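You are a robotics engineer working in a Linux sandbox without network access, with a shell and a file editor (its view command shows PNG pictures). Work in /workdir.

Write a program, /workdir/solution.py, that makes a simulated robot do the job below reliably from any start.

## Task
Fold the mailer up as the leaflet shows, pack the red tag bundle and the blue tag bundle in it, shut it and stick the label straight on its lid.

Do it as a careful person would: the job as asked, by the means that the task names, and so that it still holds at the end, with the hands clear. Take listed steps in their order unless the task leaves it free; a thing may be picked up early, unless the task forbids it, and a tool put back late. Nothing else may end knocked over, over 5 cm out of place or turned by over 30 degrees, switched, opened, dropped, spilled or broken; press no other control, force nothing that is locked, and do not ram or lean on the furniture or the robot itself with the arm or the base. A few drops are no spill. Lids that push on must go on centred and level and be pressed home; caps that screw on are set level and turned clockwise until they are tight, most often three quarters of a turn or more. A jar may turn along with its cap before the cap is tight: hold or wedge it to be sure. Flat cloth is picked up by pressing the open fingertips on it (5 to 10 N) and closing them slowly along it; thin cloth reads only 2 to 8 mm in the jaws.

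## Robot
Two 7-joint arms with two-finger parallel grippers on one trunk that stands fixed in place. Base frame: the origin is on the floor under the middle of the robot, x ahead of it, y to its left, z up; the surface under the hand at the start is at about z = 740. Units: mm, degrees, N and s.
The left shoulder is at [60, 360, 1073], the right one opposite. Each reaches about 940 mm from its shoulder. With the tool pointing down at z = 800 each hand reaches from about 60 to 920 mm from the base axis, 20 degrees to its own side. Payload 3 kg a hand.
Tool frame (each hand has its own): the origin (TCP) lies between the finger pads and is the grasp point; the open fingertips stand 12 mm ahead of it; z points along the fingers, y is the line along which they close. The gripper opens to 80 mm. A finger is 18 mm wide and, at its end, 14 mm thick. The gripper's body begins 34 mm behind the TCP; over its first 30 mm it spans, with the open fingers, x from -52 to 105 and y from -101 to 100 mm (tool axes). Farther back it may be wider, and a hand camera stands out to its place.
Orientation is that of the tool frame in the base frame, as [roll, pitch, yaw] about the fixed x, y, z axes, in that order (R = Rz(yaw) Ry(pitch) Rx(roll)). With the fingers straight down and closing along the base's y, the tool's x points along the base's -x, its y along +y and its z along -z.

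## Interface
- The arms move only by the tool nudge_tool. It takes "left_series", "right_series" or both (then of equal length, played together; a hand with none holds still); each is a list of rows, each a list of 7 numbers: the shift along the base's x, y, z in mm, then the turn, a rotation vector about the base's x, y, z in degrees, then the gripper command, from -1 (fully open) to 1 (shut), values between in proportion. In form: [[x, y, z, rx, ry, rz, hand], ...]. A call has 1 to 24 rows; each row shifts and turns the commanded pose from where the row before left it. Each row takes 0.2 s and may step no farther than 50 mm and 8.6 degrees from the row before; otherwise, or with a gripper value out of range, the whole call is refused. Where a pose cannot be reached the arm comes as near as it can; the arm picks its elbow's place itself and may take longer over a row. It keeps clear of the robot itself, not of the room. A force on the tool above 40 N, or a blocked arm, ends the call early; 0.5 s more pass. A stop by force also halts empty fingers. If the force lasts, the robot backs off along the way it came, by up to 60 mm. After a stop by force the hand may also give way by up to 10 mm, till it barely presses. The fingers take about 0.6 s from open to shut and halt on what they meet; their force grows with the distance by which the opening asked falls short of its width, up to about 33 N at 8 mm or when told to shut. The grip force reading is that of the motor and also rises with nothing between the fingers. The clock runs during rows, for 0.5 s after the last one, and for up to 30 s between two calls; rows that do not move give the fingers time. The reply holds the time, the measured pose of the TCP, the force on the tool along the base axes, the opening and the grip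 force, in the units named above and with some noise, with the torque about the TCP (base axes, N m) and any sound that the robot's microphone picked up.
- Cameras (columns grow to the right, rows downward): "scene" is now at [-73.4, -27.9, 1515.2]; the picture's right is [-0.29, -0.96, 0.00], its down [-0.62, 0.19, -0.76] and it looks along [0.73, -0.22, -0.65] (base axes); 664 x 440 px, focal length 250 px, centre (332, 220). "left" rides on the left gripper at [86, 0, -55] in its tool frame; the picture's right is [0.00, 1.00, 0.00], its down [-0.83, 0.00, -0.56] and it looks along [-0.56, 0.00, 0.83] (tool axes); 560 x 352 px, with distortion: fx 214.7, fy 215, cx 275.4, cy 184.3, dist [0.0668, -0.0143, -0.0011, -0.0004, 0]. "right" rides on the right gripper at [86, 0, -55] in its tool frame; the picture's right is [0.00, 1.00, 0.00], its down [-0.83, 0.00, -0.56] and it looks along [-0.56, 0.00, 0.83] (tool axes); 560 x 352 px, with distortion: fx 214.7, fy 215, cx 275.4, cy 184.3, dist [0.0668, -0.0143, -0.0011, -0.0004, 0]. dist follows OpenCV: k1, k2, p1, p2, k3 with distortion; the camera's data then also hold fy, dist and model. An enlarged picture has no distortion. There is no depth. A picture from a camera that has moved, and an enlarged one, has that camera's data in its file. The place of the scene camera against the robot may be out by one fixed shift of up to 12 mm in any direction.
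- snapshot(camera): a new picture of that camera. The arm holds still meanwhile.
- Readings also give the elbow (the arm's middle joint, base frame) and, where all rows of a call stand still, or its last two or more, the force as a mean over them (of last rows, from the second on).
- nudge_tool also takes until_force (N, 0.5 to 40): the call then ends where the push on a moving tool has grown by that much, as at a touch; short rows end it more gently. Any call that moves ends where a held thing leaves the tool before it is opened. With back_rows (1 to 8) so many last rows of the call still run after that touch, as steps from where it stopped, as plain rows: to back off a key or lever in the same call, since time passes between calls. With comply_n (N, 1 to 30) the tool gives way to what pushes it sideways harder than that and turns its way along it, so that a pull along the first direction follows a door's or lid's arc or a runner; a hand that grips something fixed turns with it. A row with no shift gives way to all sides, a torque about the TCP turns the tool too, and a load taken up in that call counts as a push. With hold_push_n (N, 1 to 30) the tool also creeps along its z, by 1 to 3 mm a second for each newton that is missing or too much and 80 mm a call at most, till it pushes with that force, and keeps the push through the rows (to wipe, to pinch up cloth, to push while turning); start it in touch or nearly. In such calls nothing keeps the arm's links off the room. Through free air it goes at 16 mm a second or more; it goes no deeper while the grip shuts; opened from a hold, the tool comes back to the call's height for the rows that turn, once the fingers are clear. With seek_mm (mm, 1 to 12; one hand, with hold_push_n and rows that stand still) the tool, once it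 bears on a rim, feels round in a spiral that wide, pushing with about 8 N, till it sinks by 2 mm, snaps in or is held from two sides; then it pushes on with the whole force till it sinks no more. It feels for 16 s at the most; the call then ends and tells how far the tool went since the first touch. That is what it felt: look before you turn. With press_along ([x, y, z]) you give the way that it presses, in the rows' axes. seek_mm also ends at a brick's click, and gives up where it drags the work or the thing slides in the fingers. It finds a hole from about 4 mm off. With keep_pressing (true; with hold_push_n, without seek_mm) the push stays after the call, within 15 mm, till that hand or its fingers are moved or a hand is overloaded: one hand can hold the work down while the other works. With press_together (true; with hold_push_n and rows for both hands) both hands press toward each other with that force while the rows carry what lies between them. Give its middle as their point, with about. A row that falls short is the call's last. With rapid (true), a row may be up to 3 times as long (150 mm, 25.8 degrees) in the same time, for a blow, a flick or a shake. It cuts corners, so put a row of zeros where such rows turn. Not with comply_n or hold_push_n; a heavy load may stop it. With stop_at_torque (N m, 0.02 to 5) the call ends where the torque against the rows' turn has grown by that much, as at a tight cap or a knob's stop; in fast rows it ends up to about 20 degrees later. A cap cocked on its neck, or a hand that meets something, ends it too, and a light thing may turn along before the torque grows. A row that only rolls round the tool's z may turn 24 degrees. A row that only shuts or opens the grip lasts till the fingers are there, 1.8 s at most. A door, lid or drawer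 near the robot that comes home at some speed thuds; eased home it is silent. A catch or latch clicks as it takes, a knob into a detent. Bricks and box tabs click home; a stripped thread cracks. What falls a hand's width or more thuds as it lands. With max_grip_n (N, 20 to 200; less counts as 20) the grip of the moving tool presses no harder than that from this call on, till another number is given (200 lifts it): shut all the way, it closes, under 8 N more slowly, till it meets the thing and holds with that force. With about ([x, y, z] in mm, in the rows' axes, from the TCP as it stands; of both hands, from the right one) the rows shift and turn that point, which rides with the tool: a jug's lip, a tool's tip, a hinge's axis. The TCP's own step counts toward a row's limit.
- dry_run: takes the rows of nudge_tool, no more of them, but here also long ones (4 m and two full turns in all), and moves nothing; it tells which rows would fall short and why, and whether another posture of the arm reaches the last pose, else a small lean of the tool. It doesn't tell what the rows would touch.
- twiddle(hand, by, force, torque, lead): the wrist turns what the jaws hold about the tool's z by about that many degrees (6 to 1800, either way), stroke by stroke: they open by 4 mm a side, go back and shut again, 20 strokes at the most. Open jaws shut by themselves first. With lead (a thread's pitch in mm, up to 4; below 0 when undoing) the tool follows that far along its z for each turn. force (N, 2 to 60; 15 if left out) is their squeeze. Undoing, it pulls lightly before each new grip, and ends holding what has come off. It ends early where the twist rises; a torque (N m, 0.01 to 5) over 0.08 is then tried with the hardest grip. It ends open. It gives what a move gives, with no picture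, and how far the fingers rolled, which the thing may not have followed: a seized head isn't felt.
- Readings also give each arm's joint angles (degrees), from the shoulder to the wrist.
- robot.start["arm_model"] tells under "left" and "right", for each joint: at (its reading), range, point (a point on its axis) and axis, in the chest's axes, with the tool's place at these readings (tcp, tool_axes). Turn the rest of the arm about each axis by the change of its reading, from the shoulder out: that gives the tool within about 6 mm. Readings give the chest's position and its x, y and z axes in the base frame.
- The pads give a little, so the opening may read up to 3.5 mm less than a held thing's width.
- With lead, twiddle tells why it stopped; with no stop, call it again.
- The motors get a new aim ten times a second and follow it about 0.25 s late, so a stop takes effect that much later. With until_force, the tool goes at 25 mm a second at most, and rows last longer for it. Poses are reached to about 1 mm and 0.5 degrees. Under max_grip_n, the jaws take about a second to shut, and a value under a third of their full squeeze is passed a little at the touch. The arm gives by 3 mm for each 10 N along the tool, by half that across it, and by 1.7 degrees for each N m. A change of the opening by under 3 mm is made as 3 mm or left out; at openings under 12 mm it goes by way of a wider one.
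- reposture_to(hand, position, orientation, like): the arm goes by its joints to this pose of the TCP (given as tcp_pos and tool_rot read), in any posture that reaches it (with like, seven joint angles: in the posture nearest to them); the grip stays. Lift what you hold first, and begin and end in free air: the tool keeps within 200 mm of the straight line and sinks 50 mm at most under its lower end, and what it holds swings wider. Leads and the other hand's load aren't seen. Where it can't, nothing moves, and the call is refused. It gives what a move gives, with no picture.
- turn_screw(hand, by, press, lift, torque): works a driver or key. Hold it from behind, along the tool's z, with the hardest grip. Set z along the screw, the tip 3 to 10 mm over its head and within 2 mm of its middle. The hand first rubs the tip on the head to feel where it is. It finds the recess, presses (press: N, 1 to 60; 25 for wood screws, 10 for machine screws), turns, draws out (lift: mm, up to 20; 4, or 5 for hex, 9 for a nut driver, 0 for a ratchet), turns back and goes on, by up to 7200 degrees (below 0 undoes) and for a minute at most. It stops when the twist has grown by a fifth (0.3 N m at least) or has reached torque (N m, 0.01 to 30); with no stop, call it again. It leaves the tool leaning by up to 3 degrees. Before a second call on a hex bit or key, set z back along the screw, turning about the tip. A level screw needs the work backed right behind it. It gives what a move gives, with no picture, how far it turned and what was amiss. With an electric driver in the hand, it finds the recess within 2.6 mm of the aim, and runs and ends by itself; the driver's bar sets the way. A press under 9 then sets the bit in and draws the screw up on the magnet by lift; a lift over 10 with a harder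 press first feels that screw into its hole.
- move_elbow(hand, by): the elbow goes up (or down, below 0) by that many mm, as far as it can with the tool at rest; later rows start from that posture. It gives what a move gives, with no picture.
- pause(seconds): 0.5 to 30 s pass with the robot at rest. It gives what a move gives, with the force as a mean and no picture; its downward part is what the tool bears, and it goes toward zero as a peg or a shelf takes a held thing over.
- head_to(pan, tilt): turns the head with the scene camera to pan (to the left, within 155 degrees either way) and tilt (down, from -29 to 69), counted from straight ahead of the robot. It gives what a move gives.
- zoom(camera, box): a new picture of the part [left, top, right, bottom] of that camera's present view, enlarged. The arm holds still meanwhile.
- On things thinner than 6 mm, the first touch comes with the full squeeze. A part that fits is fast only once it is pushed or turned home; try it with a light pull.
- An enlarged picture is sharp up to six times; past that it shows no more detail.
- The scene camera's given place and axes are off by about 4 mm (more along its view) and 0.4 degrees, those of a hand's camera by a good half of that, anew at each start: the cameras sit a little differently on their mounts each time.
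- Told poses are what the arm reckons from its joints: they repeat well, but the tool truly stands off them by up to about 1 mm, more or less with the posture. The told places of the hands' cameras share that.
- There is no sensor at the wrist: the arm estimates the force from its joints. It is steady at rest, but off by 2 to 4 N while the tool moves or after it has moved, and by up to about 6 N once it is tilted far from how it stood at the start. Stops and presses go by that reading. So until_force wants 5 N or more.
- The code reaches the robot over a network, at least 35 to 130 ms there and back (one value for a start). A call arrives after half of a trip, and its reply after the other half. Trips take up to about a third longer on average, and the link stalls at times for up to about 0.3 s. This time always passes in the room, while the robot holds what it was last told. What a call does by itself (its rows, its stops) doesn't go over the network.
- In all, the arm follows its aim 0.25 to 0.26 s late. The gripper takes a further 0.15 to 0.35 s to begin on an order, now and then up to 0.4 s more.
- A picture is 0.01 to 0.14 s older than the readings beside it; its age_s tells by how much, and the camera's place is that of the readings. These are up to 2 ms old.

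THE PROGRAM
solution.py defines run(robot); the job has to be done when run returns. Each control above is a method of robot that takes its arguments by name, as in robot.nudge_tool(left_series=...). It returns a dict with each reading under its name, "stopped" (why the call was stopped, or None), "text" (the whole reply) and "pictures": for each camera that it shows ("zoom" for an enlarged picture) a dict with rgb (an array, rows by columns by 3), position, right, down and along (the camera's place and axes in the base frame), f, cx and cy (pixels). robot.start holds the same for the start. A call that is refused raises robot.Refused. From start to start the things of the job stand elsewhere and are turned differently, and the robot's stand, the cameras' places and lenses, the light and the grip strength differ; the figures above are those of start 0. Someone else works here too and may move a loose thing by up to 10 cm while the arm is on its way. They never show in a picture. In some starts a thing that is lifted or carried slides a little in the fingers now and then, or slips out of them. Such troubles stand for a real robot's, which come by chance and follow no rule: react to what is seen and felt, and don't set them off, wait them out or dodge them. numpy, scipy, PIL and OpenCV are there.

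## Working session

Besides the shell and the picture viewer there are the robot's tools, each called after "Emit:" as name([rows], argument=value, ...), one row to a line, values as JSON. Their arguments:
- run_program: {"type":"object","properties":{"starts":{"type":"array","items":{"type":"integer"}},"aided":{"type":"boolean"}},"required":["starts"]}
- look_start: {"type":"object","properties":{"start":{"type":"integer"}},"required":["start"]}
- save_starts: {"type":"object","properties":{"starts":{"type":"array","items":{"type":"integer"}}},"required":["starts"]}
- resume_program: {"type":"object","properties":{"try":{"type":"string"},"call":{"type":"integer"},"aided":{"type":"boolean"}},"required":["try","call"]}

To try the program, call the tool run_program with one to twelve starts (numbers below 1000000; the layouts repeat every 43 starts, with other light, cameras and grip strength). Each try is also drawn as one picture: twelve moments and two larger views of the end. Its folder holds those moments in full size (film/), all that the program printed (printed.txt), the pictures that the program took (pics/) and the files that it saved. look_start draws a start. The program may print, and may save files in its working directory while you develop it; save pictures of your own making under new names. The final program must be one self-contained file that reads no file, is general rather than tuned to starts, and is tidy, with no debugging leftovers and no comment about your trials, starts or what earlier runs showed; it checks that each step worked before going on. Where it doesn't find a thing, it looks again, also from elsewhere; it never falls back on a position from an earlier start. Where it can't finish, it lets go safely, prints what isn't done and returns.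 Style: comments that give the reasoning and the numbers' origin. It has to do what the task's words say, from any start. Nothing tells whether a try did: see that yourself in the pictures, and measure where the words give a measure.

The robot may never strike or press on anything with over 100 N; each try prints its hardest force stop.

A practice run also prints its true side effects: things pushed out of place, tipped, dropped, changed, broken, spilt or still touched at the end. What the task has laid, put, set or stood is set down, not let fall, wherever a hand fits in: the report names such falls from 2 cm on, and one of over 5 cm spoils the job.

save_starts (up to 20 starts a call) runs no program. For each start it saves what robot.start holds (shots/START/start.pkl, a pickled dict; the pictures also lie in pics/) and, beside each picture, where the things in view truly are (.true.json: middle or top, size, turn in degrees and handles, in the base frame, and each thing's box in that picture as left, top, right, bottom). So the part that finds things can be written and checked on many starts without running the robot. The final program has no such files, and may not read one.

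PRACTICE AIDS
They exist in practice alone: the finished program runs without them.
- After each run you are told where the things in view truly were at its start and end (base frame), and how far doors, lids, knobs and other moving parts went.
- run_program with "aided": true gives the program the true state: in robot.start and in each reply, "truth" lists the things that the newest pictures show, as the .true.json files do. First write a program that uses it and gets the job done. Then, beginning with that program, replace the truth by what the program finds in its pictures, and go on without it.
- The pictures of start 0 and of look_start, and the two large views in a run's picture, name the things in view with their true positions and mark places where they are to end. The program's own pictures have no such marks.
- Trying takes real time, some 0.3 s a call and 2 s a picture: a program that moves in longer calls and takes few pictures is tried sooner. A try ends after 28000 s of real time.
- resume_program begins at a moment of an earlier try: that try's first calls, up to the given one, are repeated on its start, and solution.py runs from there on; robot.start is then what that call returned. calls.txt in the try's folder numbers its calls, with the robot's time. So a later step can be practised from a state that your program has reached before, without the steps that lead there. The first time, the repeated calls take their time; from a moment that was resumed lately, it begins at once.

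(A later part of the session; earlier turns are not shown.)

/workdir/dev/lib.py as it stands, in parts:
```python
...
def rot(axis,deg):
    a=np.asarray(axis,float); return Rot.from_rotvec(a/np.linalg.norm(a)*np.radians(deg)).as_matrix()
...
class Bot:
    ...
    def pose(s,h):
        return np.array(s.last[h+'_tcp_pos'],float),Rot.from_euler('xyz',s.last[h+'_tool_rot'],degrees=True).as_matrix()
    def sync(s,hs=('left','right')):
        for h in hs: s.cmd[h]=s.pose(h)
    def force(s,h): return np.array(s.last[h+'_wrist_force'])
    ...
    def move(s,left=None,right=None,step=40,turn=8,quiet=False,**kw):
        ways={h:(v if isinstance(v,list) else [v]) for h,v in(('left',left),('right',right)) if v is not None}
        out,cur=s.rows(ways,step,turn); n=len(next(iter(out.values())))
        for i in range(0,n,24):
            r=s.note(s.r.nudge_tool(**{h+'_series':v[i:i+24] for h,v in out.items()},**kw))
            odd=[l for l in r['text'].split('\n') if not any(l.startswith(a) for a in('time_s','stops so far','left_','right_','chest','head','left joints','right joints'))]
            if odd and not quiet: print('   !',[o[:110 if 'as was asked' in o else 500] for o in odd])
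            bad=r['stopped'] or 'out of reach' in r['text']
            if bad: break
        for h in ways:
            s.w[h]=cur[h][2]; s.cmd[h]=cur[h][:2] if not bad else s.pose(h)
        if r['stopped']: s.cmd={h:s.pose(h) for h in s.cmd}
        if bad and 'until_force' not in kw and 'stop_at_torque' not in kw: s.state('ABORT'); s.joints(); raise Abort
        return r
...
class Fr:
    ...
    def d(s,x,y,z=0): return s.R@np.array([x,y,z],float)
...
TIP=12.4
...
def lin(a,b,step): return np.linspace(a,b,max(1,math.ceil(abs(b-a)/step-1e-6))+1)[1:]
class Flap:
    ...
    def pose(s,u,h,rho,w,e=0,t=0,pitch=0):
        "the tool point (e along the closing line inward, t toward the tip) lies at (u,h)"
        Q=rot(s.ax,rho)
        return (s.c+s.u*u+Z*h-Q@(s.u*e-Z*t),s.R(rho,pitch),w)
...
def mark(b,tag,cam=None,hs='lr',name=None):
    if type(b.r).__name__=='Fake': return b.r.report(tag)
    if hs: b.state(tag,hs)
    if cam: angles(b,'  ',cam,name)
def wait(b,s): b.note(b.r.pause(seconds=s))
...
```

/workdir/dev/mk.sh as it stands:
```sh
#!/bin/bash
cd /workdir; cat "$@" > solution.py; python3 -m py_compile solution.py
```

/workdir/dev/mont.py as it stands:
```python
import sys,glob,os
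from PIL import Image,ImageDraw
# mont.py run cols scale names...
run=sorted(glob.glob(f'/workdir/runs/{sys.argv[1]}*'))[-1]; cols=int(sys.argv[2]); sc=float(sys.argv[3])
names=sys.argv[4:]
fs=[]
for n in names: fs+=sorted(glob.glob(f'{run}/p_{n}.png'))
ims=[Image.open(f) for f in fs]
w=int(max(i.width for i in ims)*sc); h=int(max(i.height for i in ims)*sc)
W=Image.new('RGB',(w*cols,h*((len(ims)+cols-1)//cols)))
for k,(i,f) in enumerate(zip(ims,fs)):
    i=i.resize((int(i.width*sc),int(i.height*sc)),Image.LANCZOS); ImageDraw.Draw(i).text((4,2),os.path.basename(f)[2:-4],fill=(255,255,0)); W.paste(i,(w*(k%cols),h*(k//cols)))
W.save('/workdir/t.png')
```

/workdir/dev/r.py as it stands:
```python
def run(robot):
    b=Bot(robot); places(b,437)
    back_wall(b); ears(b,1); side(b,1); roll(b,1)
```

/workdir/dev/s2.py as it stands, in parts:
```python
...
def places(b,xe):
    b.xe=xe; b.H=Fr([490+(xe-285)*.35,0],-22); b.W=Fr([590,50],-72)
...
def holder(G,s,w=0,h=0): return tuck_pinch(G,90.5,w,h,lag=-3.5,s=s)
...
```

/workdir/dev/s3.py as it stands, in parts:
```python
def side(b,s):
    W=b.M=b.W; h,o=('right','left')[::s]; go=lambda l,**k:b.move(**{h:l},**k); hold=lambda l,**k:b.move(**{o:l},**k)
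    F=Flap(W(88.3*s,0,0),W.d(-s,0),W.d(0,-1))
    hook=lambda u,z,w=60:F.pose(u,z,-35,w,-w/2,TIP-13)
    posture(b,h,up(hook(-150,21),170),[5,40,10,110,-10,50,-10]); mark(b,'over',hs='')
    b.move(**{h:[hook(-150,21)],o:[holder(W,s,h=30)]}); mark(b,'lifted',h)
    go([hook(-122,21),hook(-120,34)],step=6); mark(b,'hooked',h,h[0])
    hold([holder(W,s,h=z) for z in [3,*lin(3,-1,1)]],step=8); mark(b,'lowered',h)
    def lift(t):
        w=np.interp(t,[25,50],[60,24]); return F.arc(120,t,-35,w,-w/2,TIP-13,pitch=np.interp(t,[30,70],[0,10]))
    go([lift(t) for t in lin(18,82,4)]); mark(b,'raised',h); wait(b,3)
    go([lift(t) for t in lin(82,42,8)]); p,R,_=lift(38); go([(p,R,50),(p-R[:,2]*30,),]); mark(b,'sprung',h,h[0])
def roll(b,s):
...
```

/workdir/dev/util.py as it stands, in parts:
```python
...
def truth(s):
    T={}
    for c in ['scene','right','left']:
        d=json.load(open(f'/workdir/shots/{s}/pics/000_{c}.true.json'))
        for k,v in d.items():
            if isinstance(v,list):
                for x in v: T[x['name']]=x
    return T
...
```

```bash
cd /workdir; head -44 runs/069_start9/printed.txt | cut -c1-140 | sed -n '4,44p'
```

```text
tip l -50.5,235.1,90.2 e-0.5,-0.1,0.7 F-1.5,1.3,-1.2 w2.8 g41 | r -20.4,-60.6,49.6 e-0.4,-0.7,-0.5 F1.6,0.0,0.7 w29.8 g0
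   BW=24 FW=72 L=1.2 TF=8.1 @545,1,742 y-22 t0
top l -50.6,236.5,91.1 e-0.6,1.3,1.6 F-2.4,4.9,-0.4 w2.8 g40 | r -19.8,-4.9,39.3 e0.2,-2.4,4.8 F-0.7,-10.5,14.0 w31.0 g5
   BW=24 FW=142 LFE=-8.5 L=1.9 RFE=-8.5 TF=7.8 @546,2,741 y-22 t0
sprung l -50.7,235.2,89.7 e-0.7,0.1,0.2 F-1.2,1.1,0.3 w2.8 g40 | r 49.6,-57.4,48.2 e-0.4,-0.1,0.1 F-0.4,-2.2,0.6 w29.8 g0
   BW=24 FW=85 LFE=-5.9 L=2.2 RFE=-5.9 TF=7.9 @545,0,742 y-22 t0
pinch l -50.5,235.0,89.6 e-0.5,-0.2,0.1 F-1.0,0.3,0.1 w2.8 g40 | r 49.6,-57.5,48.1 e-0.4,-0.2,-0.0 F0.4,-0.5,0.5 w2.5 g40
   BW=24 FW=85 LFE=-5.9 L=2.2 RFE=-5.9 TF=7.9 @545,0,742 y-22 t0
55 l -50.5,170.7,166.7 e-0.5,0.8,1.0 F-1.9,3.6,0.0 w2.8 g40 | r 49.4,-57.8,47.4 e-0.6,-0.5,-0.7 F0.6,-2.5,1.6 w2.5 g40
   BW=49 FW=87 LFE=-5.9 L=6.1 RFE=-5.9 TF=-1.3 @544,-1,743 y-22 t1
carried l -50.5,52.8,203.7 e-0.5,-1.2,0.5 F-0.8,0.7,2.1 w2.8 g40 | r 50.3,-57.6,48.3 e0.3,-0.3,-0.8 F3.1,-1.3,-1.0 w2.5 g40
   BW=84 FW=87 LFE=-5.9 L=8.4 RFE=-5.9 TF=-2.6 @590,48,743 y-72 t1
eased l -50.5,97.8,196.8 e-0.5,-0.3,0.7 F-2.7,1.8,3.4 w2.8 g40 | r 50.0,-57.6,48.7 e-0.0,-0.3,-0.4 F1.9,0.1,0.7 w2.5 g40
   BW=72 FW=86 LFE=-5.9 L=6.8 RFE=-5.9 TF=4.5 @590,48,742 y-72 t0
free l -50.6,98.1,196.7 e-0.6,0.1,0.6 F-2.4,2.3,4.2 w2.8 g40 | r 50.4,-61.0,92.0 e0.4,-0.5,-1.0 F-0.7,1.1,-0.1 w40.6 g0
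   BW=71 FW=85 LFE=-5.9 L=6.9 RFE=-5.9 TF=4.5 @590,48,742 y-72 t0
flap l -50.8,97.8,196.7 e-0.8,-0.3,0.6 F-0.8,0.5,4.2 w2.8 g40 | r 179.6,0.2,15.3 e-0.4,0.2,3.3 F1.8,-2.9,11.0 w56.8 g1
   BW=71 FW=85 L=6.9 RFE=-5.9 ROW=-0.7 TF=4.6 @589,48,742 y-72 t0
over l -49.4,-113.3,113.9 e0.6,-0.1,0.9 F2.3,7.6,4.6 w2.9 g40 | r 179.1,0.6,15.3 e-0.9,0.6,3.3 F0.8,-1.8,9.9 w56.8 g1
   FW=85 LFE=-5.9 L=15 RBE=-3.5 RFE=-5.9 ROW=-1.4 TF=-16 @588,48,742 y-71 t0
back l -50.4,53.0,203.1 e-0.4,-1.0,-0.1 F0.8,1.4,0.7 w2.8 g40 | r 179.0,0.6,15.3 e-1.0,0.6,3.3 F-0.2,-1.8,10.7 w56.8 g0
   BW=88 FW=85 LBE=-1.1 L=3.1 RBE=-1.1 RFE=-5.9 TF=-1.8 @589,49,742 y-72 t0
loose l -50.7,48.9,204.4 e-0.7,-0.8,1.3 F-0.3,1.0,0.9 w29.8 g0 | r 179.0,0.6,15.3 e-1.0,0.6,3.3 F0.5,-1.5,10.1 w56.8 g1
   BW=86 FW=85 LBE=-1.1 L=2.3 RBE=-1.1 RFE=-5.9 TF=-2.2 @589,49,742 y-72 t0
held l -49.8,48.6,203.6 e0.2,-1.2,1.5 F1.3,1.3,2.2 w2.8 g40 | r 179.0,0.6,15.3 e-1.0,0.6,3.3 F0.1,-1.2,9.7 w56.8 g1
   BW=89 FW=85 LBE=-1.1 L=2.7 RBE=-1.1 RFE=-5.9 TF=1.9 @589,49,742 y-72 t0
   BW=89 FW=85 LBE=-1.1 L=2.9 RBE=-1.1 RFE=-5.9 TF=1.8 @589,49,742 y-72 t0
behind l -49.9,49.1,203.5 e0.1,-0.7,1.4 F-1.1,1.5,5.4 w2.8 g40 | r 129.3,28.8,31.7 e0.0,0.0,0.0 F1.2,0.9,2.9 w80.0 g0
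   BW=89 FW=85 LBE=-1.1 L=3.1 RBE=-1.1 RFE=-5.9 TF=1.7 @589,49,742 y-72 t0
back ear l -50.2,49.1,203.3 e-0.2,-0.7,1.2 F-1.6,-1.0,4.8 w2.8 g40 | r 50.9,19.0,45.8 e0.1,-0.4,-0.1 F2.0,-0.2,1.8 w29.8 g0
   BW=89 FW=84 LBE=-1.1 L=4.5 RBE=131 RFE=-5.9 @591,50,742 y-72 t0
out r 78.7,-29.4,136.5 e0.8,-0.4,-0.2 F-0.3,1.1,-0.1 w71.6 g0
   BW=91 FW=84 LBE=-1.1 L=3.9 RBE=74 RFE=-5.9 TF=-0.9 @595,52,742 y-72 t0
pinch r 120.1,-54.3,40.1 e0.1,-0.3,0.9 F0.1,-0.0,1.7 w2.8 g40
   BW=89 FW=90 LBE=-1.1 L=3.6 RBE=74 RLW=-0.9 TF=1.0 @590,50,742 y-72 t0
front ear l -50.6,49.2,203.3 e-0.6,-0.6,1.2 F-1.5,-0.4,3.1 w2.8 g40 | r 61.9,-29.0,40.0 e1.2,-0.2,0.8 F4.0,-0.0,-1.0 w2.8 g40
   BW=87 FW=90 LFE=-5.9 L=4.7 RBE=74 RFE=133 RLW=-1.3 TF=1.3 @589,50,742 y-72 t0
ears l -50.0,49.0,203.3 e0.0,-0.7,1.2 F0.1,0.1,3.6 w2.8 g40 | r 90.0,-20.0,111.8 e0.2,-0.7,0.5 F1.0,-1.9,0.1 w29.8 g0
   BW=88 FW=85 LBE=-1.1 L=4.5 RBE=74 RFE=77 RLW=-1.3 @590,50,742 y-72 t0
lifted l -49.7,49.2,233.9 e0.3,-0.6,0.8 F-0.2,0.2,-0.3 w2.8 g40 | r 213.4,0.1,36.9 e-0.0,0.1,-0.8 F-1.2,0.9,1.6 w59.8 g0
   BW=77 FW=85 LBE=-1.1 L=1.8 RBE=74 RFE=77 RLW=-1.3 TF=-1.9 @602,54,757 y-72 t16
```

```bash
cd /workdir; python3 - <<'E'
s=open('dev/s3.py').read()
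a=s.index("    b.move(**{h:[hook(-150,21)]"); z=s.index("    def lift(t)")
s=s[:a]+'''    def tilt(a):
        p,R,w=holder(W,s,h=-.5); Q=rot(W.d(0,-s),a); c=W(-88*s,0,0); return c+Q@(p-c),Q@R,w
    b.move(**{h:[hook(-150,21)],o:[tilt(6)]}); mark(b,'lifted',h)
    go([hook(-121,21),hook(-120,36)],step=6); mark(b,'hooked',h,h[0])
    hold([tilt(a) for a in lin(6,0,1.5)]+[holder(W,s,h=-1)]); mark(b,'lowered',h)
'''+s[z:]
open('dev/s3.py','w').write(s)
open('dev/r.py','w').write("""def run(robot):
    b=Bot(robot); places(b,437)
    side(b,1); roll(b,1)
""")
E
dev/mk.sh dev/lib.py dev/s2.py dev/s3.py dev/r.py; grep -n -B3 reposture runs/069_start9/calls.txt | tail -5
```

```text
--
92-92 187.2 s pause
93-93 190.4 s nudge_tool
94-94 190.6 s snapshot
95:95 193.1 s reposture_to
```

Emit:
resume_program(try="069_start9", call=94, aided=true)

```text
start 9: the program ran to its end; ended at 227 s after 26 calls; force stops 0; side effects: order box flap is still touched; order box right side is still touched; order box right inner is still touched; picture: runs/070_start9/film.png
truly, at the start (base frame, mm): mailer middle [561.0, -145.0, 741.0], turned -88.0 degrees; red tag bundle middle [630.0, 182.0, 748.0], turned -117.0 degrees; mailer inside top [565.0, -145.0, 743.0], turned -88.0 degrees; blue tag bundle middle [755.0, 134.0, 748.0], turned -159.0 degrees; label middle [728.0, -439.0, 815.0], turned -119.0 degrees; mailer right back ear middle [646.0, -251.0, 741.0], turned to 0.0 degrees (shut 90.0, open 0.0); mailer right wall top middle [566.0, -294.0, 741.0], turned to 0.0 degrees (shut 90.0, open 0.0); mailer right inner wall middle [567.0, -326.0, 741.0], turned to 0.0 degrees (shut 90.0, open 0.0); mailer right outer wall middle [565.0, -262.0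, 741.0], turned to -0.0 degrees (shut 90.0, open 0.0); mailer right lid wing middle [728.0, -238.0, 741.0], turned to 0.0 degrees (shut 90.0, open 0.0); mailer right front ear middle [483.0, -257.0, 741.0], turned to -0.0 degrees (shut 90.0, open 0.0); mailer back wall middle [644.0, -143.0, 741.0], turned to -0.0 degrees (shut 90.0, open 0.0); label feeder middle [764.0, -458.0, 777.0], turned -119.0 degrees; mailer lid middle [724.0, -140.0, 741.0], turned to -0.0 degrees (shut 90.0, open 0.0); mailer left inner wall middle [555.0, 35.0, 741.0], turned to 0.0 degrees (shut 90.0, open 0.0); mailer front wall middle [479.0, -148.0, 741.0], turned to 0.0 degrees (shut 90.0, open 0.0)
truly, at the end (base frame, mm): mailer middle [595.0, 52.0, 742.0], turned -72.0 degrees; red tag bundle middle [491.0, 378.0, 748.0], turned 90.0 degrees; mailer inside top [599.0, 54.0, 743.0], turned -72.0 degrees; blue tag bundle middle [490.0, 488.0, 748.0], turned 90.0 degrees; mailer right outer wall middle [622.0, -32.0, 770.0], turned to 89.7 degrees (shut 90.0, open 0.0); mailer right inner wall middle [619.0, -24.0, 773.0], turned to 109.2 degrees (shut 90.0, open 0.0); mailer right front ear middle [587.0, -39.0, 772.0], turned to 89.8 degrees (shut 90.0, open 0.0); mailer right wall top middle [621.0, -29.0, 800.0], turned to 65.8 degrees (shut 90.0, open 0.0); mailer right back ear middle [650.0, -19.0, 769.0], turned to 89.5 degrees (shut 90.0, open 0.0); mailer tuck flap middle [637.0, 66.0, 928.0], turned to -0.5 degrees (shut 90.0, open 0.0); mailer front wall middle [539.0, 35.0, 769.0], turned to 80.5 degrees (shut 90.0, open 0.0); mailer left lid wing middle [613.0, 161.0, 852.0], turned to 0.1 degrees (shut 90.0, open 0.0); mailer lid middle [643.0, 68.0, 851.0], turned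 to 4.3 degrees (shut 90.0, open 0.0); mailer right lid wing middle [673.0, -25.0, 852.0], turned to -1.3 degrees (shut 90.0, open 0.0); mailer back wall middle [646.0, 69.0, 770.0], turned to 90.0 degrees (shut 90.0, open 0.0); mailer left back ear middle [614.0, 172.0, 769.0], turned to -1.0 degrees (shut 90.0, open 0.0)
truly, parts that move: mailer right back ear turns from 90 (shut) to 0 (open) degrees: 0 at the start, -8.8 to 131.3 on the way, 89.5 at the end; mailer right wall top turns from 90 (shut) to 0 (open) degrees: 0 at the start, 0 to 70.1 on the way, 65.8 at the end; mailer right inner wall turns from 90 (shut) to 0 (open) degrees: 0 at the start, 0 to 109.2 on the way, 109.2 at the end; mailer right outer wall turns from 90 (shut) to 0 (open) degrees: -0 at the start, -1.4 to 90.5 on the way, 89.7 at the end; mailer right lid wing turns from 90 (shut) to 0 (open) degrees: 0 at the start, -1.3 to 0 on the way, -1.3 at the end; mailer right front ear turns from 90 (shut) to 0 (open) degrees: -0 at the start, -19 to 133.3 on the way, 89.8 at the end; mailer back wall turns from 90 (shut) to 0 (open) degrees: -0 at the start, -0 to 91 on the way, 90 at the end; mailer lid turns from 90 (shut) to 0 (open) degrees: -0 at the start, -0.2 to 14.8 on the way, 4.3 at the end
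lifted l -70.2,49.6,208.3 e1.2,-0.2,2.8 F1.5,0.4,8.3 w2.8 g40 | r 212.4,0.4,37.3 e-1.0,0.4,-0.4 F-1.5,0.9,1.6 w59.8 g0
   BW=89 FW=85 LBE=-1.0 L=4.3 RBE=74 RFE=77 RLW=-1.3 TF=0.9 @592,52,752 y-72 t5
hooked r 183.4,-0.2,52.6 e0.0,-0.2,-0.1 F0.4,1.3,0.8 w59.8 g1
   BW=89 FW=85 LBE=-1.0 L=4.3 RBE=74 RFE=77 RLW=-1.3 ROW=1.1 TF=0.9 @592,53,752 y-72 t5
lowered l -50.1,50.9,204.5 e-0.1,1.1,2.4 F-4.6,0.8,6.1 w2.8 g40 | r 183.7,-0.1,52.6 e0.3,-0.1,-0.1 F2.1,0.5,1.5 w60.0 g1
   BW=89 FW=85 LBE=-1.0 L=4.2 RBE=74 RFE=77 RIW=4.8 RLW=-1.3 ROW=8.8 RWT=5.4 @594,53,742 y-72 t0
raised l -49.3,50.4,203.3 e0.7,0.6,1.2 F-1.6,0.7,4.6 w2.8 g40 | r 94.5,-0.0,126.6 e-0.3,-0.0,0.1 F1.7,2.1,-0.7 w23.8 g1
   BW=88 FW=80 LBE=-1.0 L=6.0 RBE=88 RFE=87 RIW=6.5 RLW=-1.3 ROW=81 RWT=7.2 @593,51,742 y-72 t0
sprung r 182.9,-1.0,111.0 e0.0,0.1,-0.0 F-0.2,-0.3,-0.2 w49.7 g0
   BW=88 FW=80 LBE=-1.0 L=5.5 RBE=83 RFE=77 RIW=1.4 RLW=-1.3 ROW=41 RWT=1.4 @593,50,742 y-72 t0
behind r 258.9,-8.0,56.4 e0.0,0.0,0.0 F0.1,0.1,0.9 w49.7 g0
   BW=88 FW=80 LBE=-1.0 L=5.2 RBE=84 RFE=77 RIW=1.4 RLW=-1.3 ROW=40 RWT=1.4 @594,51,742 y-72 t0
upright l -49.9,49.9,202.9 e0.1,0.1,0.8 F-0.1,0.4,3.8 w2.8 g40 | r 129.1,-8.0,96.0 e-0.5,0.0,-0.5 F2.3,-0.0,1.4 w49.6 g0
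   BW=89 FW=78 LBE=-1.0 L=4.9 RBE=89 RFE=89 RIW=3.4 RLW=-1.3 ROW=88 RWT=4.3 @593,51,742 y-72 t0
45 l -50.7,50.2,202.9 e-0.7,0.4,0.8 F-2.7,-0.5,4.6 w2.8 g41 | r 93.0,-7.5,100.0 e0.2,0.5,0.5 F4.8,1.9,0.5 w49.4 g0
   BW=89 FW=78 LBE=-1.0 L=4.9 RBE=90 RFE=91 RIW=13 RLW=-1.3 ROW=90 RWT=34 @594,52,742 y-72 t0
90 l -50.4,50.0,202.9 e-0.4,0.2,0.8 F-1.8,-0.5,4.8 w2.8 g40 | r 69.4,-8.1,71.9 e0.1,-0.1,0.0 F0.8,-0.2,2.4 w49.6 g0
   BW=89 FW=79 LBE=-1.0 L=4.7 RBE=90 RFE=96 RIW=26 RLW=-1.3 ROW=90 RWT=68 @594,52,741 y-72 t0
down l -50.0,49.8,203.0 e0.0,-0.0,0.9 F0.2,-0.9,5.6 w2.8 g40 | r 66.0,-8.2,36.6 e-0.3,-0.2,0.2 F-0.1,1.5,2.6 w49.8 g1
   BW=89 FW=80 LFE=-5.9 L=4.5 RBE=90 RFE=94 RIW=63 RLW=-1.3 ROW=90 RWT=70 @594,51,742 y-72 t0
26 r 78.0,-7.8,30.6 e0.7,0.2,0.2 F3.8,0.3,3.9 w23.6 g2
   BW=90 FW=80 LBE=-1.0 L=4.5 RBE=90 RFE=92 RIW=96 RLW=-1.3 ROW=90 RWT=66 @595,52,742 y-72 t0
   ! ['stopped in row 2 (right hand): the held thing left the tool; the commanded pose is now the measured one']
ABORT l -50.4,49.7,203.0 e0.0,0.0,0.0 F-0.4,0.9,1.0 w2.8 g40 | r 83.5,-8.0,30.0 e0.0,0.0,0.0 F1.9,-1.5,0.4 w13.0 g4
 l q[21, 15, 2, 124, 38, 26, -82] el[210, 300, 1357] r q[25, 41, 6, 108, -10, 28, 20] el[301, -238, 1257]
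```

```bash
cd /workdir; tail -3 runs/070_start9/calls.txt; python3 - <<'E'
s=open('dev/lib.py').read()
s=s.replace("""            if odd and not quiet:""","""            if odd and not quiet:""")
open('dev/lib.py','w').write(s)
E
cat > dev/r.py <<'E'
def run(robot):
    b=Bot(robot); places(b,437); W=b.M=b.W; s=1; h='right'; b.w['right']=13
    F=Flap(W(88.3*s,-8,0),W.d(-s,0),W.d(0,-1)); go=lambda l,**k:b.move(right=l,**k)
    dn=lambda z,w,x=-2:F.pose(x,z,0,w,-w/2,TIP,pitch=4)
    go([dn(18,0,3)]*5); mark(b,'shut',h,name='r5')
    for z in(15,12): go([dn(z,0,3)]*2); mark(b,'z',h,h[0])
    go([dn(16,30,-10)]*3+[dn(90,30,-10)]); mark(b,'off',h,name='r6')
E
dev/mk.sh dev/lib.py dev/s2.py dev/s3.py dev/r.py
```

```text
118 224.8 s nudge_tool
119 224.9 s snapshot
120 226.8 s nudge_tool
```

Emit:
resume_program(try="070_start9", call=120, aided=true)

```text
start 9: the program ran to its end; ended at 233 s after 8 calls; force stops 0; side effects: order box flap is still touched; picture: runs/071_start9/film.png
truly, at the start (base frame, mm): mailer middle [561.0, -145.0, 741.0], turned -88.0 degrees; red tag bundle middle [630.0, 182.0, 748.0], turned -117.0 degrees; mailer inside top [565.0, -145.0, 743.0], turned -88.0 degrees; blue tag bundle middle [755.0, 134.0, 748.0], turned -159.0 degrees; label middle [728.0, -439.0, 815.0], turned -119.0 degrees; mailer right back ear middle [646.0, -251.0, 741.0], turned to 0.0 degrees (shut 90.0, open 0.0); mailer right wall top middle [566.0, -294.0, 741.0], turned to 0.0 degrees (shut 90.0, open 0.0); mailer right inner wall middle [567.0, -326.0, 741.0], turned to 0.0 degrees (shut 90.0, open 0.0); mailer right outer wall middle [565.0, -262.0, 741.0], turned to -0.0 degrees (shut 90.0, open 0.0); mailer right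 lid wing middle [728.0, -238.0, 741.0], turned to 0.0 degrees (shut 90.0, open 0.0); mailer right front ear middle [483.0, -257.0, 741.0], turned to -0.0 degrees (shut 90.0, open 0.0); mailer back wall middle [644.0, -143.0, 741.0], turned to -0.0 degrees (shut 90.0, open 0.0); label feeder middle [764.0, -458.0, 777.0], turned -119.0 degrees; mailer lid middle [724.0, -140.0, 741.0], turned to -0.0 degrees (shut 90.0, open 0.0); mailer left inner wall middle [555.0, 35.0, 741.0], turned to 0.0 degrees (shut 90.0, open 0.0); mailer front wall middle [479.0, -148.0, 741.0], turned to 0.0 degrees (shut 90.0, open 0.0)
truly, at the end (base frame, mm): mailer middle [596.0, 52.0, 742.0], turned -72.0 degrees; red tag bundle middle [491.0, 378.0, 748.0], turned 90.0 degrees; mailer inside top [600.0, 53.0, 743.0], turned -72.0 degrees; blue tag bundle middle [490.0, 488.0, 748.0], turned 90.0 degrees; label middle [728.0, -439.0, 815.0], turned -119.0 degrees; mailer right inner wall middle [626.0, -42.0, 805.0], turned to 65.7 degrees (shut 90.0, open 0.0); mailer tuck flap middle [638.0, 66.0, 928.0], turned to -0.2 degrees (shut 90.0, open 0.0); mailer right lid wing middle [674.0, -25.0, 852.0], turned to -1.3 degrees (shut 90.0, open 0.0); mailer right wall top middle [634.0, -66.0, 790.0], turned to 37.9 degrees (shut 90.0, open 0.0); mailer right front ear middle [590.0, -44.0, 772.0], turned to 79.7 degrees (shut 90.0, open 0.0); mailer right outer wall middle [629.0, -49.0, 764.0], turned to 50.8 degrees (shut 90.0, open 0.0); mailer right back ear middle [651.0, -21.0, 769.0], turned to 86.7 degrees (shut 90.0, open 0.0); mailer left lid wing middle [613.0, 160.0, 851.0], turned to 0.1 degrees (shut 90.0, open 0.0); mailer lid middle [643.0, 67.0, 851.0], turned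 to 3.7 degrees (shut 90.0, open 0.0); mailer front wall middle [540.0, 34.0, 770.0], turned to 81.6 degrees (shut 90.0, open 0.0); mailer back wall middle [647.0, 68.0, 770.0], turned to 90.3 degrees (shut 90.0, open 0.0)
truly, parts that move: mailer right back ear turns from 90 (shut) to 0 (open) degrees: 0 at the start, 0 to 90.1 on the way, 86.7 at the end; mailer right wall top turns from 90 (shut) to 0 (open) degrees: 0 at the start, 0 to 70.1 on the way, 37.9 at the end; mailer right inner wall turns from 90 (shut) to 0 (open) degrees: 0 at the start, 0 to 114.6 on the way, 65.7 at the end; mailer right outer wall turns from 90 (shut) to 0 (open) degrees: -0 at the start, -0 to 90.5 on the way, 50.8 at the end; mailer right lid wing turns from 90 (shut) to 0 (open) degrees: 0 at the start, -1.3 to 0 on the way, -1.3 at the end; mailer right front ear turns from 90 (shut) to 0 (open) degrees: -0 at the start, -0 to 95.7 on the way, 79.7 at the end; mailer back wall turns from 90 (shut) to 0 (open) degrees: -0 at the start, -0 to 90.3 on the way, 90.3 at the end; mailer lid turns from 90 (shut) to 0 (open) degrees: -0 at the start, -0 to 6 on the way, 3.7 at the end
shut l -50.2,50.0,203.2 e0.3,0.1,0.1 F-0.6,0.8,-0.3 w2.8 g40 | r 85.3,-7.6,30.1 e0.0,0.4,-0.3 F2.8,-0.3,1.3 w9.0 g40
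   BW=90 FW=81 LBE=-1.0 L=3.8 RBE=90 RFE=90 RIW=114 RLW=-1.3 ROW=90 RWT=66 @595,52,742 y-72 t0
z r 85.3,-7.3,30.1 e0.0,0.7,2.7 F3.3,-1.1,6.4 w9.0 g40
   BW=90 FW=82 LBE=-1.0 L=3.9 RBE=90 RFE=90 RIW=114 RLW=-1.3 ROW=90 RWT=65 @595,52,742 y-72 t0
z r 85.2,-7.1,30.1 e-0.1,0.9,5.7 F4.4,-1.3,10.7 w9.1 g40
   BW=90 FW=82 LBE=-1.0 L=4.0 RBE=90 RFE=90 RIW=115 RLW=-1.3 ROW=90 RWT=65 @596,53,742 y-72 t0
off l -50.2,50.1,203.2 e0.3,0.2,0.1 F-0.1,2.0,-0.2 w2.8 g40 | r 83.2,-8.4,102.0 e-0.1,-0.4,-0.4 F-0.4,0.8,0.5 w30.0 g0
   BW=90 FW=82 LBE=-1.0 L=3.7 RBE=87 RFE=80 RIW=66 RLW=-1.3 ROW=51 RWT=38 @596,52,742 y-72 t0
```

```bash
cd /workdir; cat > dev/r.py <<'E'
def run(robot):
    b=Bot(robot); places(b,437); W=b.M=b.W; s=1; h='right'; b.w['right']=13
    F=Flap(W(88.3*s,-8,0),W.d(-s,0),W.d(0,-1)); go=lambda l,**k:b.move(right=l,**k)
    dn=lambda z,w:F.pose(3.4,z,0,w,0,TIP,pitch=0)
    for z in(17,15,13,11,9):
        go([dn(z,13)]*2); mark(b,'z%d'%z,h,h[0])
        if b.force(h)[2]>14: break
    go([dn(z,0)]*5); mark(b,'shut',h,h[0],name='r5')
    go([dn(z,13)]*4); mark(b,'13',h,h[0])
    go([dn(z,0)]*5); mark(b,'shut',h,h[0])
    go([dn(z,30)]*3+[dn(90,30)]); mark(b,'off',h,h[0],name='r6')
E
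dev/mk.sh dev/lib.py dev/s2.py dev/s3.py dev/r.py
```

```text
(no output)
```

Emit:
resume_program(try="070_start9", call=120, aided=true)

```text
start 9: the program ran to its end; ended at 242 s after 18 calls; force stops 0; side effects: order box flap is still touched; picture: runs/072_start9/film.png
truly, at the start (base frame, mm): mailer middle [561.0, -145.0, 741.0], turned -88.0 degrees; red tag bundle middle [630.0, 182.0, 748.0], turned -117.0 degrees; mailer inside top [565.0, -145.0, 743.0], turned -88.0 degrees; blue tag bundle middle [755.0, 134.0, 748.0], turned -159.0 degrees; label middle [728.0, -439.0, 815.0], turned -119.0 degrees; mailer right back ear middle [646.0, -251.0, 741.0], turned to 0.0 degrees (shut 90.0, open 0.0); mailer right wall top middle [566.0, -294.0, 741.0], turned to 0.0 degrees (shut 90.0, open 0.0); mailer right inner wall middle [567.0, -326.0, 741.0], turned to 0.0 degrees (shut 90.0, open 0.0); mailer right outer wall middle [565.0, -262.0, 741.0], turned to -0.0 degrees (shut 90.0, open 0.0); mailer right lid wing middle [728.0, -238.0, 741.0], turned to 0.0 degrees (shut 90.0, open 0.0); mailer right front ear middle [483.0, -257.0, 741.0], turned to -0.0 degrees (shut 90.0, open 0.0); mailer back wall middle [644.0, -143.0, 741.0], turned to -0.0 degrees (shut 90.0, open 0.0); label feeder middle [764.0, -458.0, 777.0], turned -119.0 degrees; mailer lid middle [724.0, -140.0, 741.0], turned to -0.0 degrees (shut 90.0, open 0.0); mailer left inner wall middle [555.0, 35.0, 741.0], turned to 0.0 degrees (shut 90.0, open 0.0); mailer front wall middle [479.0, -148.0, 741.0], turned to 0.0 degrees (shut 90.0, open 0.0)
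truly, at the end (base frame, mm): mailer middle [596.0, 51.0, 742.0], turned -72.0 degrees; red tag bundle middle [491.0, 378.0, 748.0], turned 90.0 degrees; mailer inside top [600.0, 52.0, 744.0], turned -72.0 degrees; blue tag bundle middle [490.0, 488.0, 748.0], turned 90.0 degrees; label middle [728.0, -439.0, 815.0], turned -119.0 degrees; mailer right inner wall middle [627.0, -43.0, 806.0], turned to 65.8 degrees (shut 90.0, open 0.0); mailer tuck flap middle [638.0, 66.0, 928.0], turned to -0.2 degrees (shut 90.0, open 0.0); mailer right lid wing middle [674.0, -26.0, 853.0], turned to -1.3 degrees (shut 90.0, open 0.0); mailer right wall top middle [635.0, -67.0, 790.0], turned to 38.1 degrees (shut 90.0, open 0.0); mailer right front ear middle [591.0, -44.0, 773.0], turned to 80.1 degrees (shut 90.0, open 0.0); mailer right outer wall middle [629.0, -50.0, 765.0], turned to 50.8 degrees (shut 90.0, open 0.0); mailer left lid wing middle [613.0, 160.0, 851.0], turned to 0.1 degrees (shut 90.0, open 0.0); mailer lid middle [643.0, 67.0, 851.0], turned to 3.6 degrees (shut 90.0, open 0.0); mailer front wall middle [541.0, 33.0, 770.0], turned to 82.1 degrees (shut 90.0, open 0.0); mailer back wall middle [647.0, 68.0, 771.0], turned to 90.6 degrees (shut 90.0, open 0.0); mailer left back ear middle [614.0, 171.0, 769.0], turned to -1.0 degrees (shut 90.0, open 0.0)
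truly, parts that move: mailer right back ear turns from 90 (shut) to 0 (open) degrees: 0 at the start, 0 to 89.6 on the way, 89.6 at the end; mailer right wall top turns from 90 (shut) to 0 (open) degrees: 0 at the start, 0 to 69.1 on the way, 38.1 at the end; mailer right inner wall turns from 90 (shut) to 0 (open) degrees: 0 at the start, 0 to 111.6 on the way, 65.8 at the end; mailer right outer wall turns from 90 (shut) to 0 (open) degrees: -0 at the start, -0 to 90.1 on the way, 50.8 at the end; mailer right lid wing turns from 90 (shut) to 0 (open) degrees: 0 at the start, -1.3 to 0 on the way, -1.3 at the end; mailer right front ear turns from 90 (shut) to 0 (open) degrees: -0 at the start, -0 to 89.9 on the way, 80.1 at the end; mailer back wall turns from 90 (shut) to 0 (open) degrees: -0 at the start, -0 to 90.6 on the way, 90.6 at the end; mailer lid turns from 90 (shut) to 0 (open) degrees: -0 at the start, -0 to 4.3 on the way, 3.6 at the end
z17 r 83.9,-8.0,29.8 e-1.0,-0.0,0.4 F1.8,0.6,2.3 w12.5 g1
   BW=90 FW=81 LBE=-1.0 LFE=-5.9 L=4.1 RFE=90 RIW=110 RLW=-1.3 ROW=90 RWT=66 @595,52,742 y-72 t0
z15 r 84.7,-8.5,28.9 e-0.2,-0.5,1.5 F-1.1,-0.2,3.9 w12.5 g2
   BW=90 FW=81 LBE=-1.0 LFE=-5.9 L=4.0 RFE=90 RIW=110 RLW=-1.3 ROW=90 RWT=65 @594,51,742 y-72 t0
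z13 r 84.6,-7.4,28.8 e-0.3,0.6,3.4 F-0.4,-0.4,7.9 w12.5 g2
   BW=90 FW=81 LBE=-1.0 LFE=-5.9 L=3.9 RFE=90 RIW=110 RLW=-1.3 ROW=90 RWT=65 @595,52,741 y-72 t0
z11 r 84.6,-7.3,28.7 e-0.3,0.7,5.3 F-0.9,-0.0,10.7 w12.5 g2
   BW=90 FW=81 LBE=-1.0 LFE=-5.9 L=3.8 RFE=90 RIW=110 RLW=-1.3 ROW=90 RWT=66 @595,52,742 y-72 t0
z9 r 84.6,-7.3,28.5 e-0.3,0.7,7.1 F-1.1,-1.5,14.4 w12.6 g2
   BW=90 FW=82 LBE=-1.0 LFE=-5.9 L=3.8 RFE=90 RIW=108 RLW=-1.3 ROW=90 RWT=68 @595,52,742 y-72 t0
shut r 85.4,-6.3,28.4 e0.5,1.7,7.0 F2.5,-1.9,17.8 w9.1 g40
   BW=90 FW=82 LBE=-1.0 LFE=-5.9 L=4.0 RFE=90 RIW=111 RLW=-1.3 ROW=90 RWT=69 @596,53,742 y-72 t0
13 r 85.2,-6.3,28.7 e0.3,1.7,7.3 F-1.1,-0.7,2.4 w13.3 g1
   BW=90 FW=82 LBE=-1.0 L=3.8 RBE=90 RFE=90 RIW=109 RLW=-1.3 ROW=90 RWT=67 @596,52,742 y-72 t0
shut r 85.5,-6.3,28.6 e0.6,1.7,7.2 F1.7,-1.1,3.2 w9.1 g40
   BW=90 FW=82 LBE=-1.0 LFE=-5.9 L=3.9 RFE=90 RIW=112 RLW=-1.3 ROW=90 RWT=68 @596,53,742 y-72 t0
off r 85.7,-8.1,102.6 e0.8,-0.1,0.2 F1.2,1.5,-1.0 w30.1 g0
   BW=91 FW=82 LBE=-1.0 LFE=-5.9 L=3.6 RFE=80 RIW=66 RLW=-1.3 ROW=51 RWT=38 @596,51,742 y-72 t0
```

```bash
cd /workdir; python3 - <<'E'
import sys; sys.path.insert(0,'dev')
from util import *
T=truth(9)
for k,v in T.items():
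    if 'right' in k and ('inner' in k or 'top' in k or 'outer' in k or 'front ear' in k) or k in('mailer','mailer inside'): print(v)
E
python3 dev/mont.py 072 2 1 r5 r6
```

```text
{'name': 'mailer', 'centre': [561.0, -145.0, 741.0], 'size': [176.0, 108.0, 3.0], 'yaw': -88.0, 'tilt': 0, 'foot_top_z': [740.0, 743.0], 'box': [19, 14, 179, 109]}
{'name': 'mailer inside', 'top': [565.0, -145.0, 743.0], 'size': [132.0, 81.0], 'yaw': -88.0}
{'name': 'mailer right wall top', 'centre': [566.0, -294.0, 741.0], 'moves': 'turns', 'axis': [-1.0, -0.03, 0.0], 'pivot': [566.0, -291.0, 741.0], 'now': 0.0, 'shut_open': [90.0, 0.0], 'box': [-28, 24, 30, 104]}
{'name': 'mailer right inner wall', 'centre': [567.0, -326.0, 741.0], 'handles': [[567.0, -346.0, 741.0]], 'moves': 'turns', 'axis': [-1.0, -0.03, 0.0], 'pivot': [566.0, -298.0, 741.0], 'now': 0.0, 'shut_open': [90.0, 0.0], 'box': [-31, 24, 26, 104]}
{'name': 'mailer right outer wall', 'centre': [565.0, -262.0, 741.0], 'moves': 'turns', 'axis': [-1.0, -0.03, 0.0], 'pivot': [564.0, -234.0, 741.0], 'now': -0.0, 'shut_open': [90.0, 0.0], 'box': [-26, 18, 68, 108]}
{'name': 'mailer right front ear', 'centre': [483.0, -257.0, 741.0], 'handles': [[488.0, -275.0, 741.0]], 'moves': 'turns', 'axis': [-1.0, -0.03, 0.0], 'pivot': [481.0, -233.0, 741.0], 'now': -0.0, 'shut_open': [90.0, 0.0], 'box': [-31, -8, 19, 18]}
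```

View /workdir/t.png

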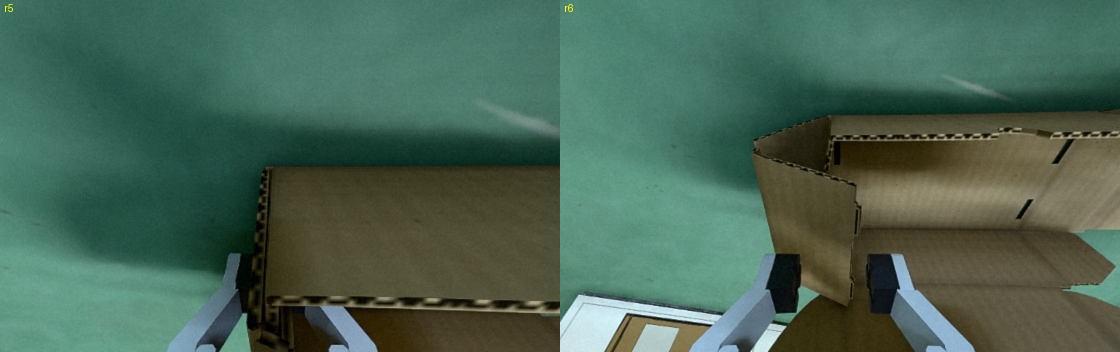

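```bash
cd /workdir; cat > dev/r.py <<'E'
def run(robot):
    b=Bot(robot); places(b,437); W=b.M=b.W; s=1; h='right'; b.w['right']=13
    F=Flap(W(88.3*s,-8,0),W.d(-s,0),W.d(0,-1)); go=lambda l,**k:b.move(right=l,**k)
    dn=lambda z,w:F.pose(3.4,z,0,w,0,TIP,pitch=0)
    for z in(16,13,10,7,4,2,0):
        go([dn(z,13)]*3); mark(b,'z%d'%z,h,h[0])
        if b.force(h)[2]>29: break
    go([dn(z,0)]*6); mark(b,'shut',h,h[0],name='r5'); wait(b,2); mark(b,'shut',h,h[0])
    b.sync([h]); p,R=b.cmd[h]; go([(p,R,30)]*3+[dn(90,30)]); mark(b,'off',h,h[0],name='r6')
E
dev/mk.sh dev/lib.py dev/s2.py dev/s3.py dev/r.py
```

```text
(no output)
```

Emit:
resume_program(try="070_start9", call=120, aided=true)

```text
start 9: the program ran to its end; ended at 243 s after 18 calls; force stops 0; side effects: order box flap is still touched; order box right inner is still touched; picture: runs/073_start9/film.png
truly, at the start (base frame, mm): mailer middle [561.0, -145.0, 741.0], turned -88.0 degrees; red tag bundle middle [630.0, 182.0, 748.0], turned -117.0 degrees; mailer inside top [565.0, -145.0, 743.0], turned -88.0 degrees; blue tag bundle middle [755.0, 134.0, 748.0], turned -159.0 degrees; label middle [728.0, -439.0, 815.0], turned -119.0 degrees; mailer right back ear middle [646.0, -251.0, 741.0], turned to 0.0 degrees (shut 90.0, open 0.0); mailer right wall top middle [566.0, -294.0, 741.0], turned to 0.0 degrees (shut 90.0, open 0.0); mailer right inner wall middle [567.0, -326.0, 741.0], turned to 0.0 degrees (shut 90.0, open 0.0); mailer right outer wall middle [565.0, -262.0, 741.0], turned to -0.0 degrees (shut 90.0, open 0.0); mailer right lid wing middle [728.0, -238.0, 741.0], turned to 0.0 degrees (shut 90.0, open 0.0); mailer right front ear middle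 [483.0, -257.0, 741.0], turned to -0.0 degrees (shut 90.0, open 0.0); mailer back wall middle [644.0, -143.0, 741.0], turned to -0.0 degrees (shut 90.0, open 0.0); label feeder middle [764.0, -458.0, 777.0], turned -119.0 degrees; mailer lid middle [724.0, -140.0, 741.0], turned to -0.0 degrees (shut 90.0, open 0.0); mailer left inner wall middle [555.0, 35.0, 741.0], turned to 0.0 degrees (shut 90.0, open 0.0); mailer front wall middle [479.0, -148.0, 741.0], turned to 0.0 degrees (shut 90.0, open 0.0)
truly, at the end (base frame, mm): mailer middle [596.0, 51.0, 742.0], turned -72.0 degrees; red tag bundle middle [491.0, 378.0, 748.0], turned 90.0 degrees; mailer inside top [599.0, 52.0, 743.0], turned -72.0 degrees; blue tag bundle middle [490.0, 488.0, 748.0], turned 90.0 degrees; label middle [728.0, -439.0, 815.0], turned -119.0 degrees; mailer right inner wall middle [625.0, -39.0, 805.0], turned to 66.1 degrees (shut 90.0, open 0.0); mailer tuck flap middle [638.0, 66.0, 928.0], turned to -0.1 degrees (shut 90.0, open 0.0); mailer right wall top middle [633.0, -65.0, 792.0], turned to 40.3 degrees (shut 90.0, open 0.0); mailer right front ear middle [590.0, -44.0, 772.0], turned to 81.0 degrees (shut 90.0, open 0.0); mailer right outer wall middle [628.0, -49.0, 765.0], turned to 53.5 degrees (shut 90.0, open 0.0); mailer right lid wing middle [674.0, -26.0, 852.0], turned to -1.3 degrees (shut 90.0, open 0.0); mailer left lid wing middle [613.0, 160.0, 851.0], turned to 0.1 degrees (shut 90.0, open 0.0); mailer lid middle [643.0, 67.0, 851.0], turned to 3.6 degrees (shut 90.0, open 0.0); mailer front wall middle [541.0, 34.0, 770.0], turned to 82.2 degrees (shut 90.0, open 0.0); mailer back wall middle [647.0, 68.0, 771.0], turned to 90.4 degrees (shut 90.0,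 open 0.0); mailer left back ear middle [614.0, 171.0, 769.0], turned to -1.0 degrees (shut 90.0, open 0.0)
truly, parts that move: mailer right back ear turns from 90 (shut) to 0 (open) degrees: 0 at the start, 0 to 0 on the way, 0 at the end; mailer right wall top turns from 90 (shut) to 0 (open) degrees: 0 at the start, 0 to 70.6 on the way, 40.3 at the end; mailer right inner wall turns from 90 (shut) to 0 (open) degrees: 0 at the start, 0 to 110.2 on the way, 66.1 at the end; mailer right outer wall turns from 90 (shut) to 0 (open) degrees: -0 at the start, -0 to 89.8 on the way, 53.5 at the end; mailer right lid wing turns from 90 (shut) to 0 (open) degrees: 0 at the start, -1.3 to 0 on the way, -1.3 at the end; mailer right front ear turns from 90 (shut) to 0 (open) degrees: -0 at the start, -0 to 89.9 on the way, 81 at the end; mailer back wall turns from 90 (shut) to 0 (open) degrees: -0 at the start, -0 to 90.4 on the way, 90.4 at the end; mailer lid turns from 90 (shut) to 0 (open) degrees: -0 at the start, -0 to 4.3 on the way, 3.6 at the end
z16 r 84.6,-7.7,29.2 e-0.3,0.3,0.8 F1.0,0.5,2.3 w12.4 g2
   BW=90 FW=81 LBE=-1.0 LFE=-5.9 L=4.1 RFE=90 RIW=110 RLW=-1.3 ROW=90 RWT=66 @595,52,742 y-72 t0
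z13 r 84.6,-7.2,28.9 e-0.3,0.8,3.5 F1.6,-1.6,7.6 w12.5 g2
   BW=90 FW=81 LBE=-1.0 LFE=-5.9 L=3.9 RFE=90 RIW=110 RLW=-1.3 ROW=90 RWT=65 @595,52,742 y-72 t0
z10 r 84.5,-7.0,28.6 e-0.4,1.0,6.2 F1.7,-2.0,12.5 w12.5 g2
   BW=90 FW=81 LBE=-1.0 LFE=-5.9 L=3.8 RFE=90 RIW=109 RLW=-1.3 ROW=90 RWT=67 @595,52,741 y-72 t0
z7 r 84.5,-6.9,28.2 e-0.4,1.1,8.8 F1.6,-4.7,18.0 w12.7 g3
   BW=90 FW=82 LBE=-1.0 LFE=-5.9 L=3.8 RFE=90 RIW=105 RLW=-1.3 ROW=90 RWT=70 @595,52,741 y-72 t0
z4 r 84.4,-6.8,28.1 e-0.5,1.2,11.7 F2.7,-8.3,25.3 w12.7 g3
   BW=90 FW=82 LBE=-1.0 LFE=-5.9 L=3.8 RFE=90 RIW=105 RLW=-1.3 ROW=90 RWT=71 @595,52,741 y-72 t0
z2 r 84.4,-6.8,28.1 e-0.5,1.2,13.7 F3.3,-10.5,29.6 w12.7 g3
   BW=90 FW=82 LBE=-1.0 LFE=-5.9 L=3.8 RFE=90 RIW=105 RLW=-1.3 ROW=90 RWT=71 @595,52,741 y-72 t0
shut r 85.4,-6.2,28.1 e0.5,1.8,13.7 F2.0,-10.3,29.5 w10.9 g30
   BW=90 FW=82 LBE=-1.0 LFE=-5.9 L=3.9 RFE=90 RIW=107 RLW=-1.3 ROW=90 RWT=70 @595,52,742 y-72 t0
shut r 85.5,-6.1,28.1 e0.6,1.9,13.7 F2.4,-10.1,29.5 w10.6 g28
   BW=90 FW=82 LBE=-1.0 LFE=-5.9 L=3.9 RFE=90 RIW=108 RLW=-1.3 ROW=90 RWT=70 @595,52,742 y-72 t0
off r 84.4,-9.9,88.1 e-0.5,-1.9,-14.3 F0.8,0.2,0.8 w30.2 g0
   BW=90 FW=82 LBE=-1.0 LFE=-5.9 L=3.6 RFE=81 RIW=66 RLW=-1.3 ROW=54 RWT=40 @596,51,742 y-72 t0
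```

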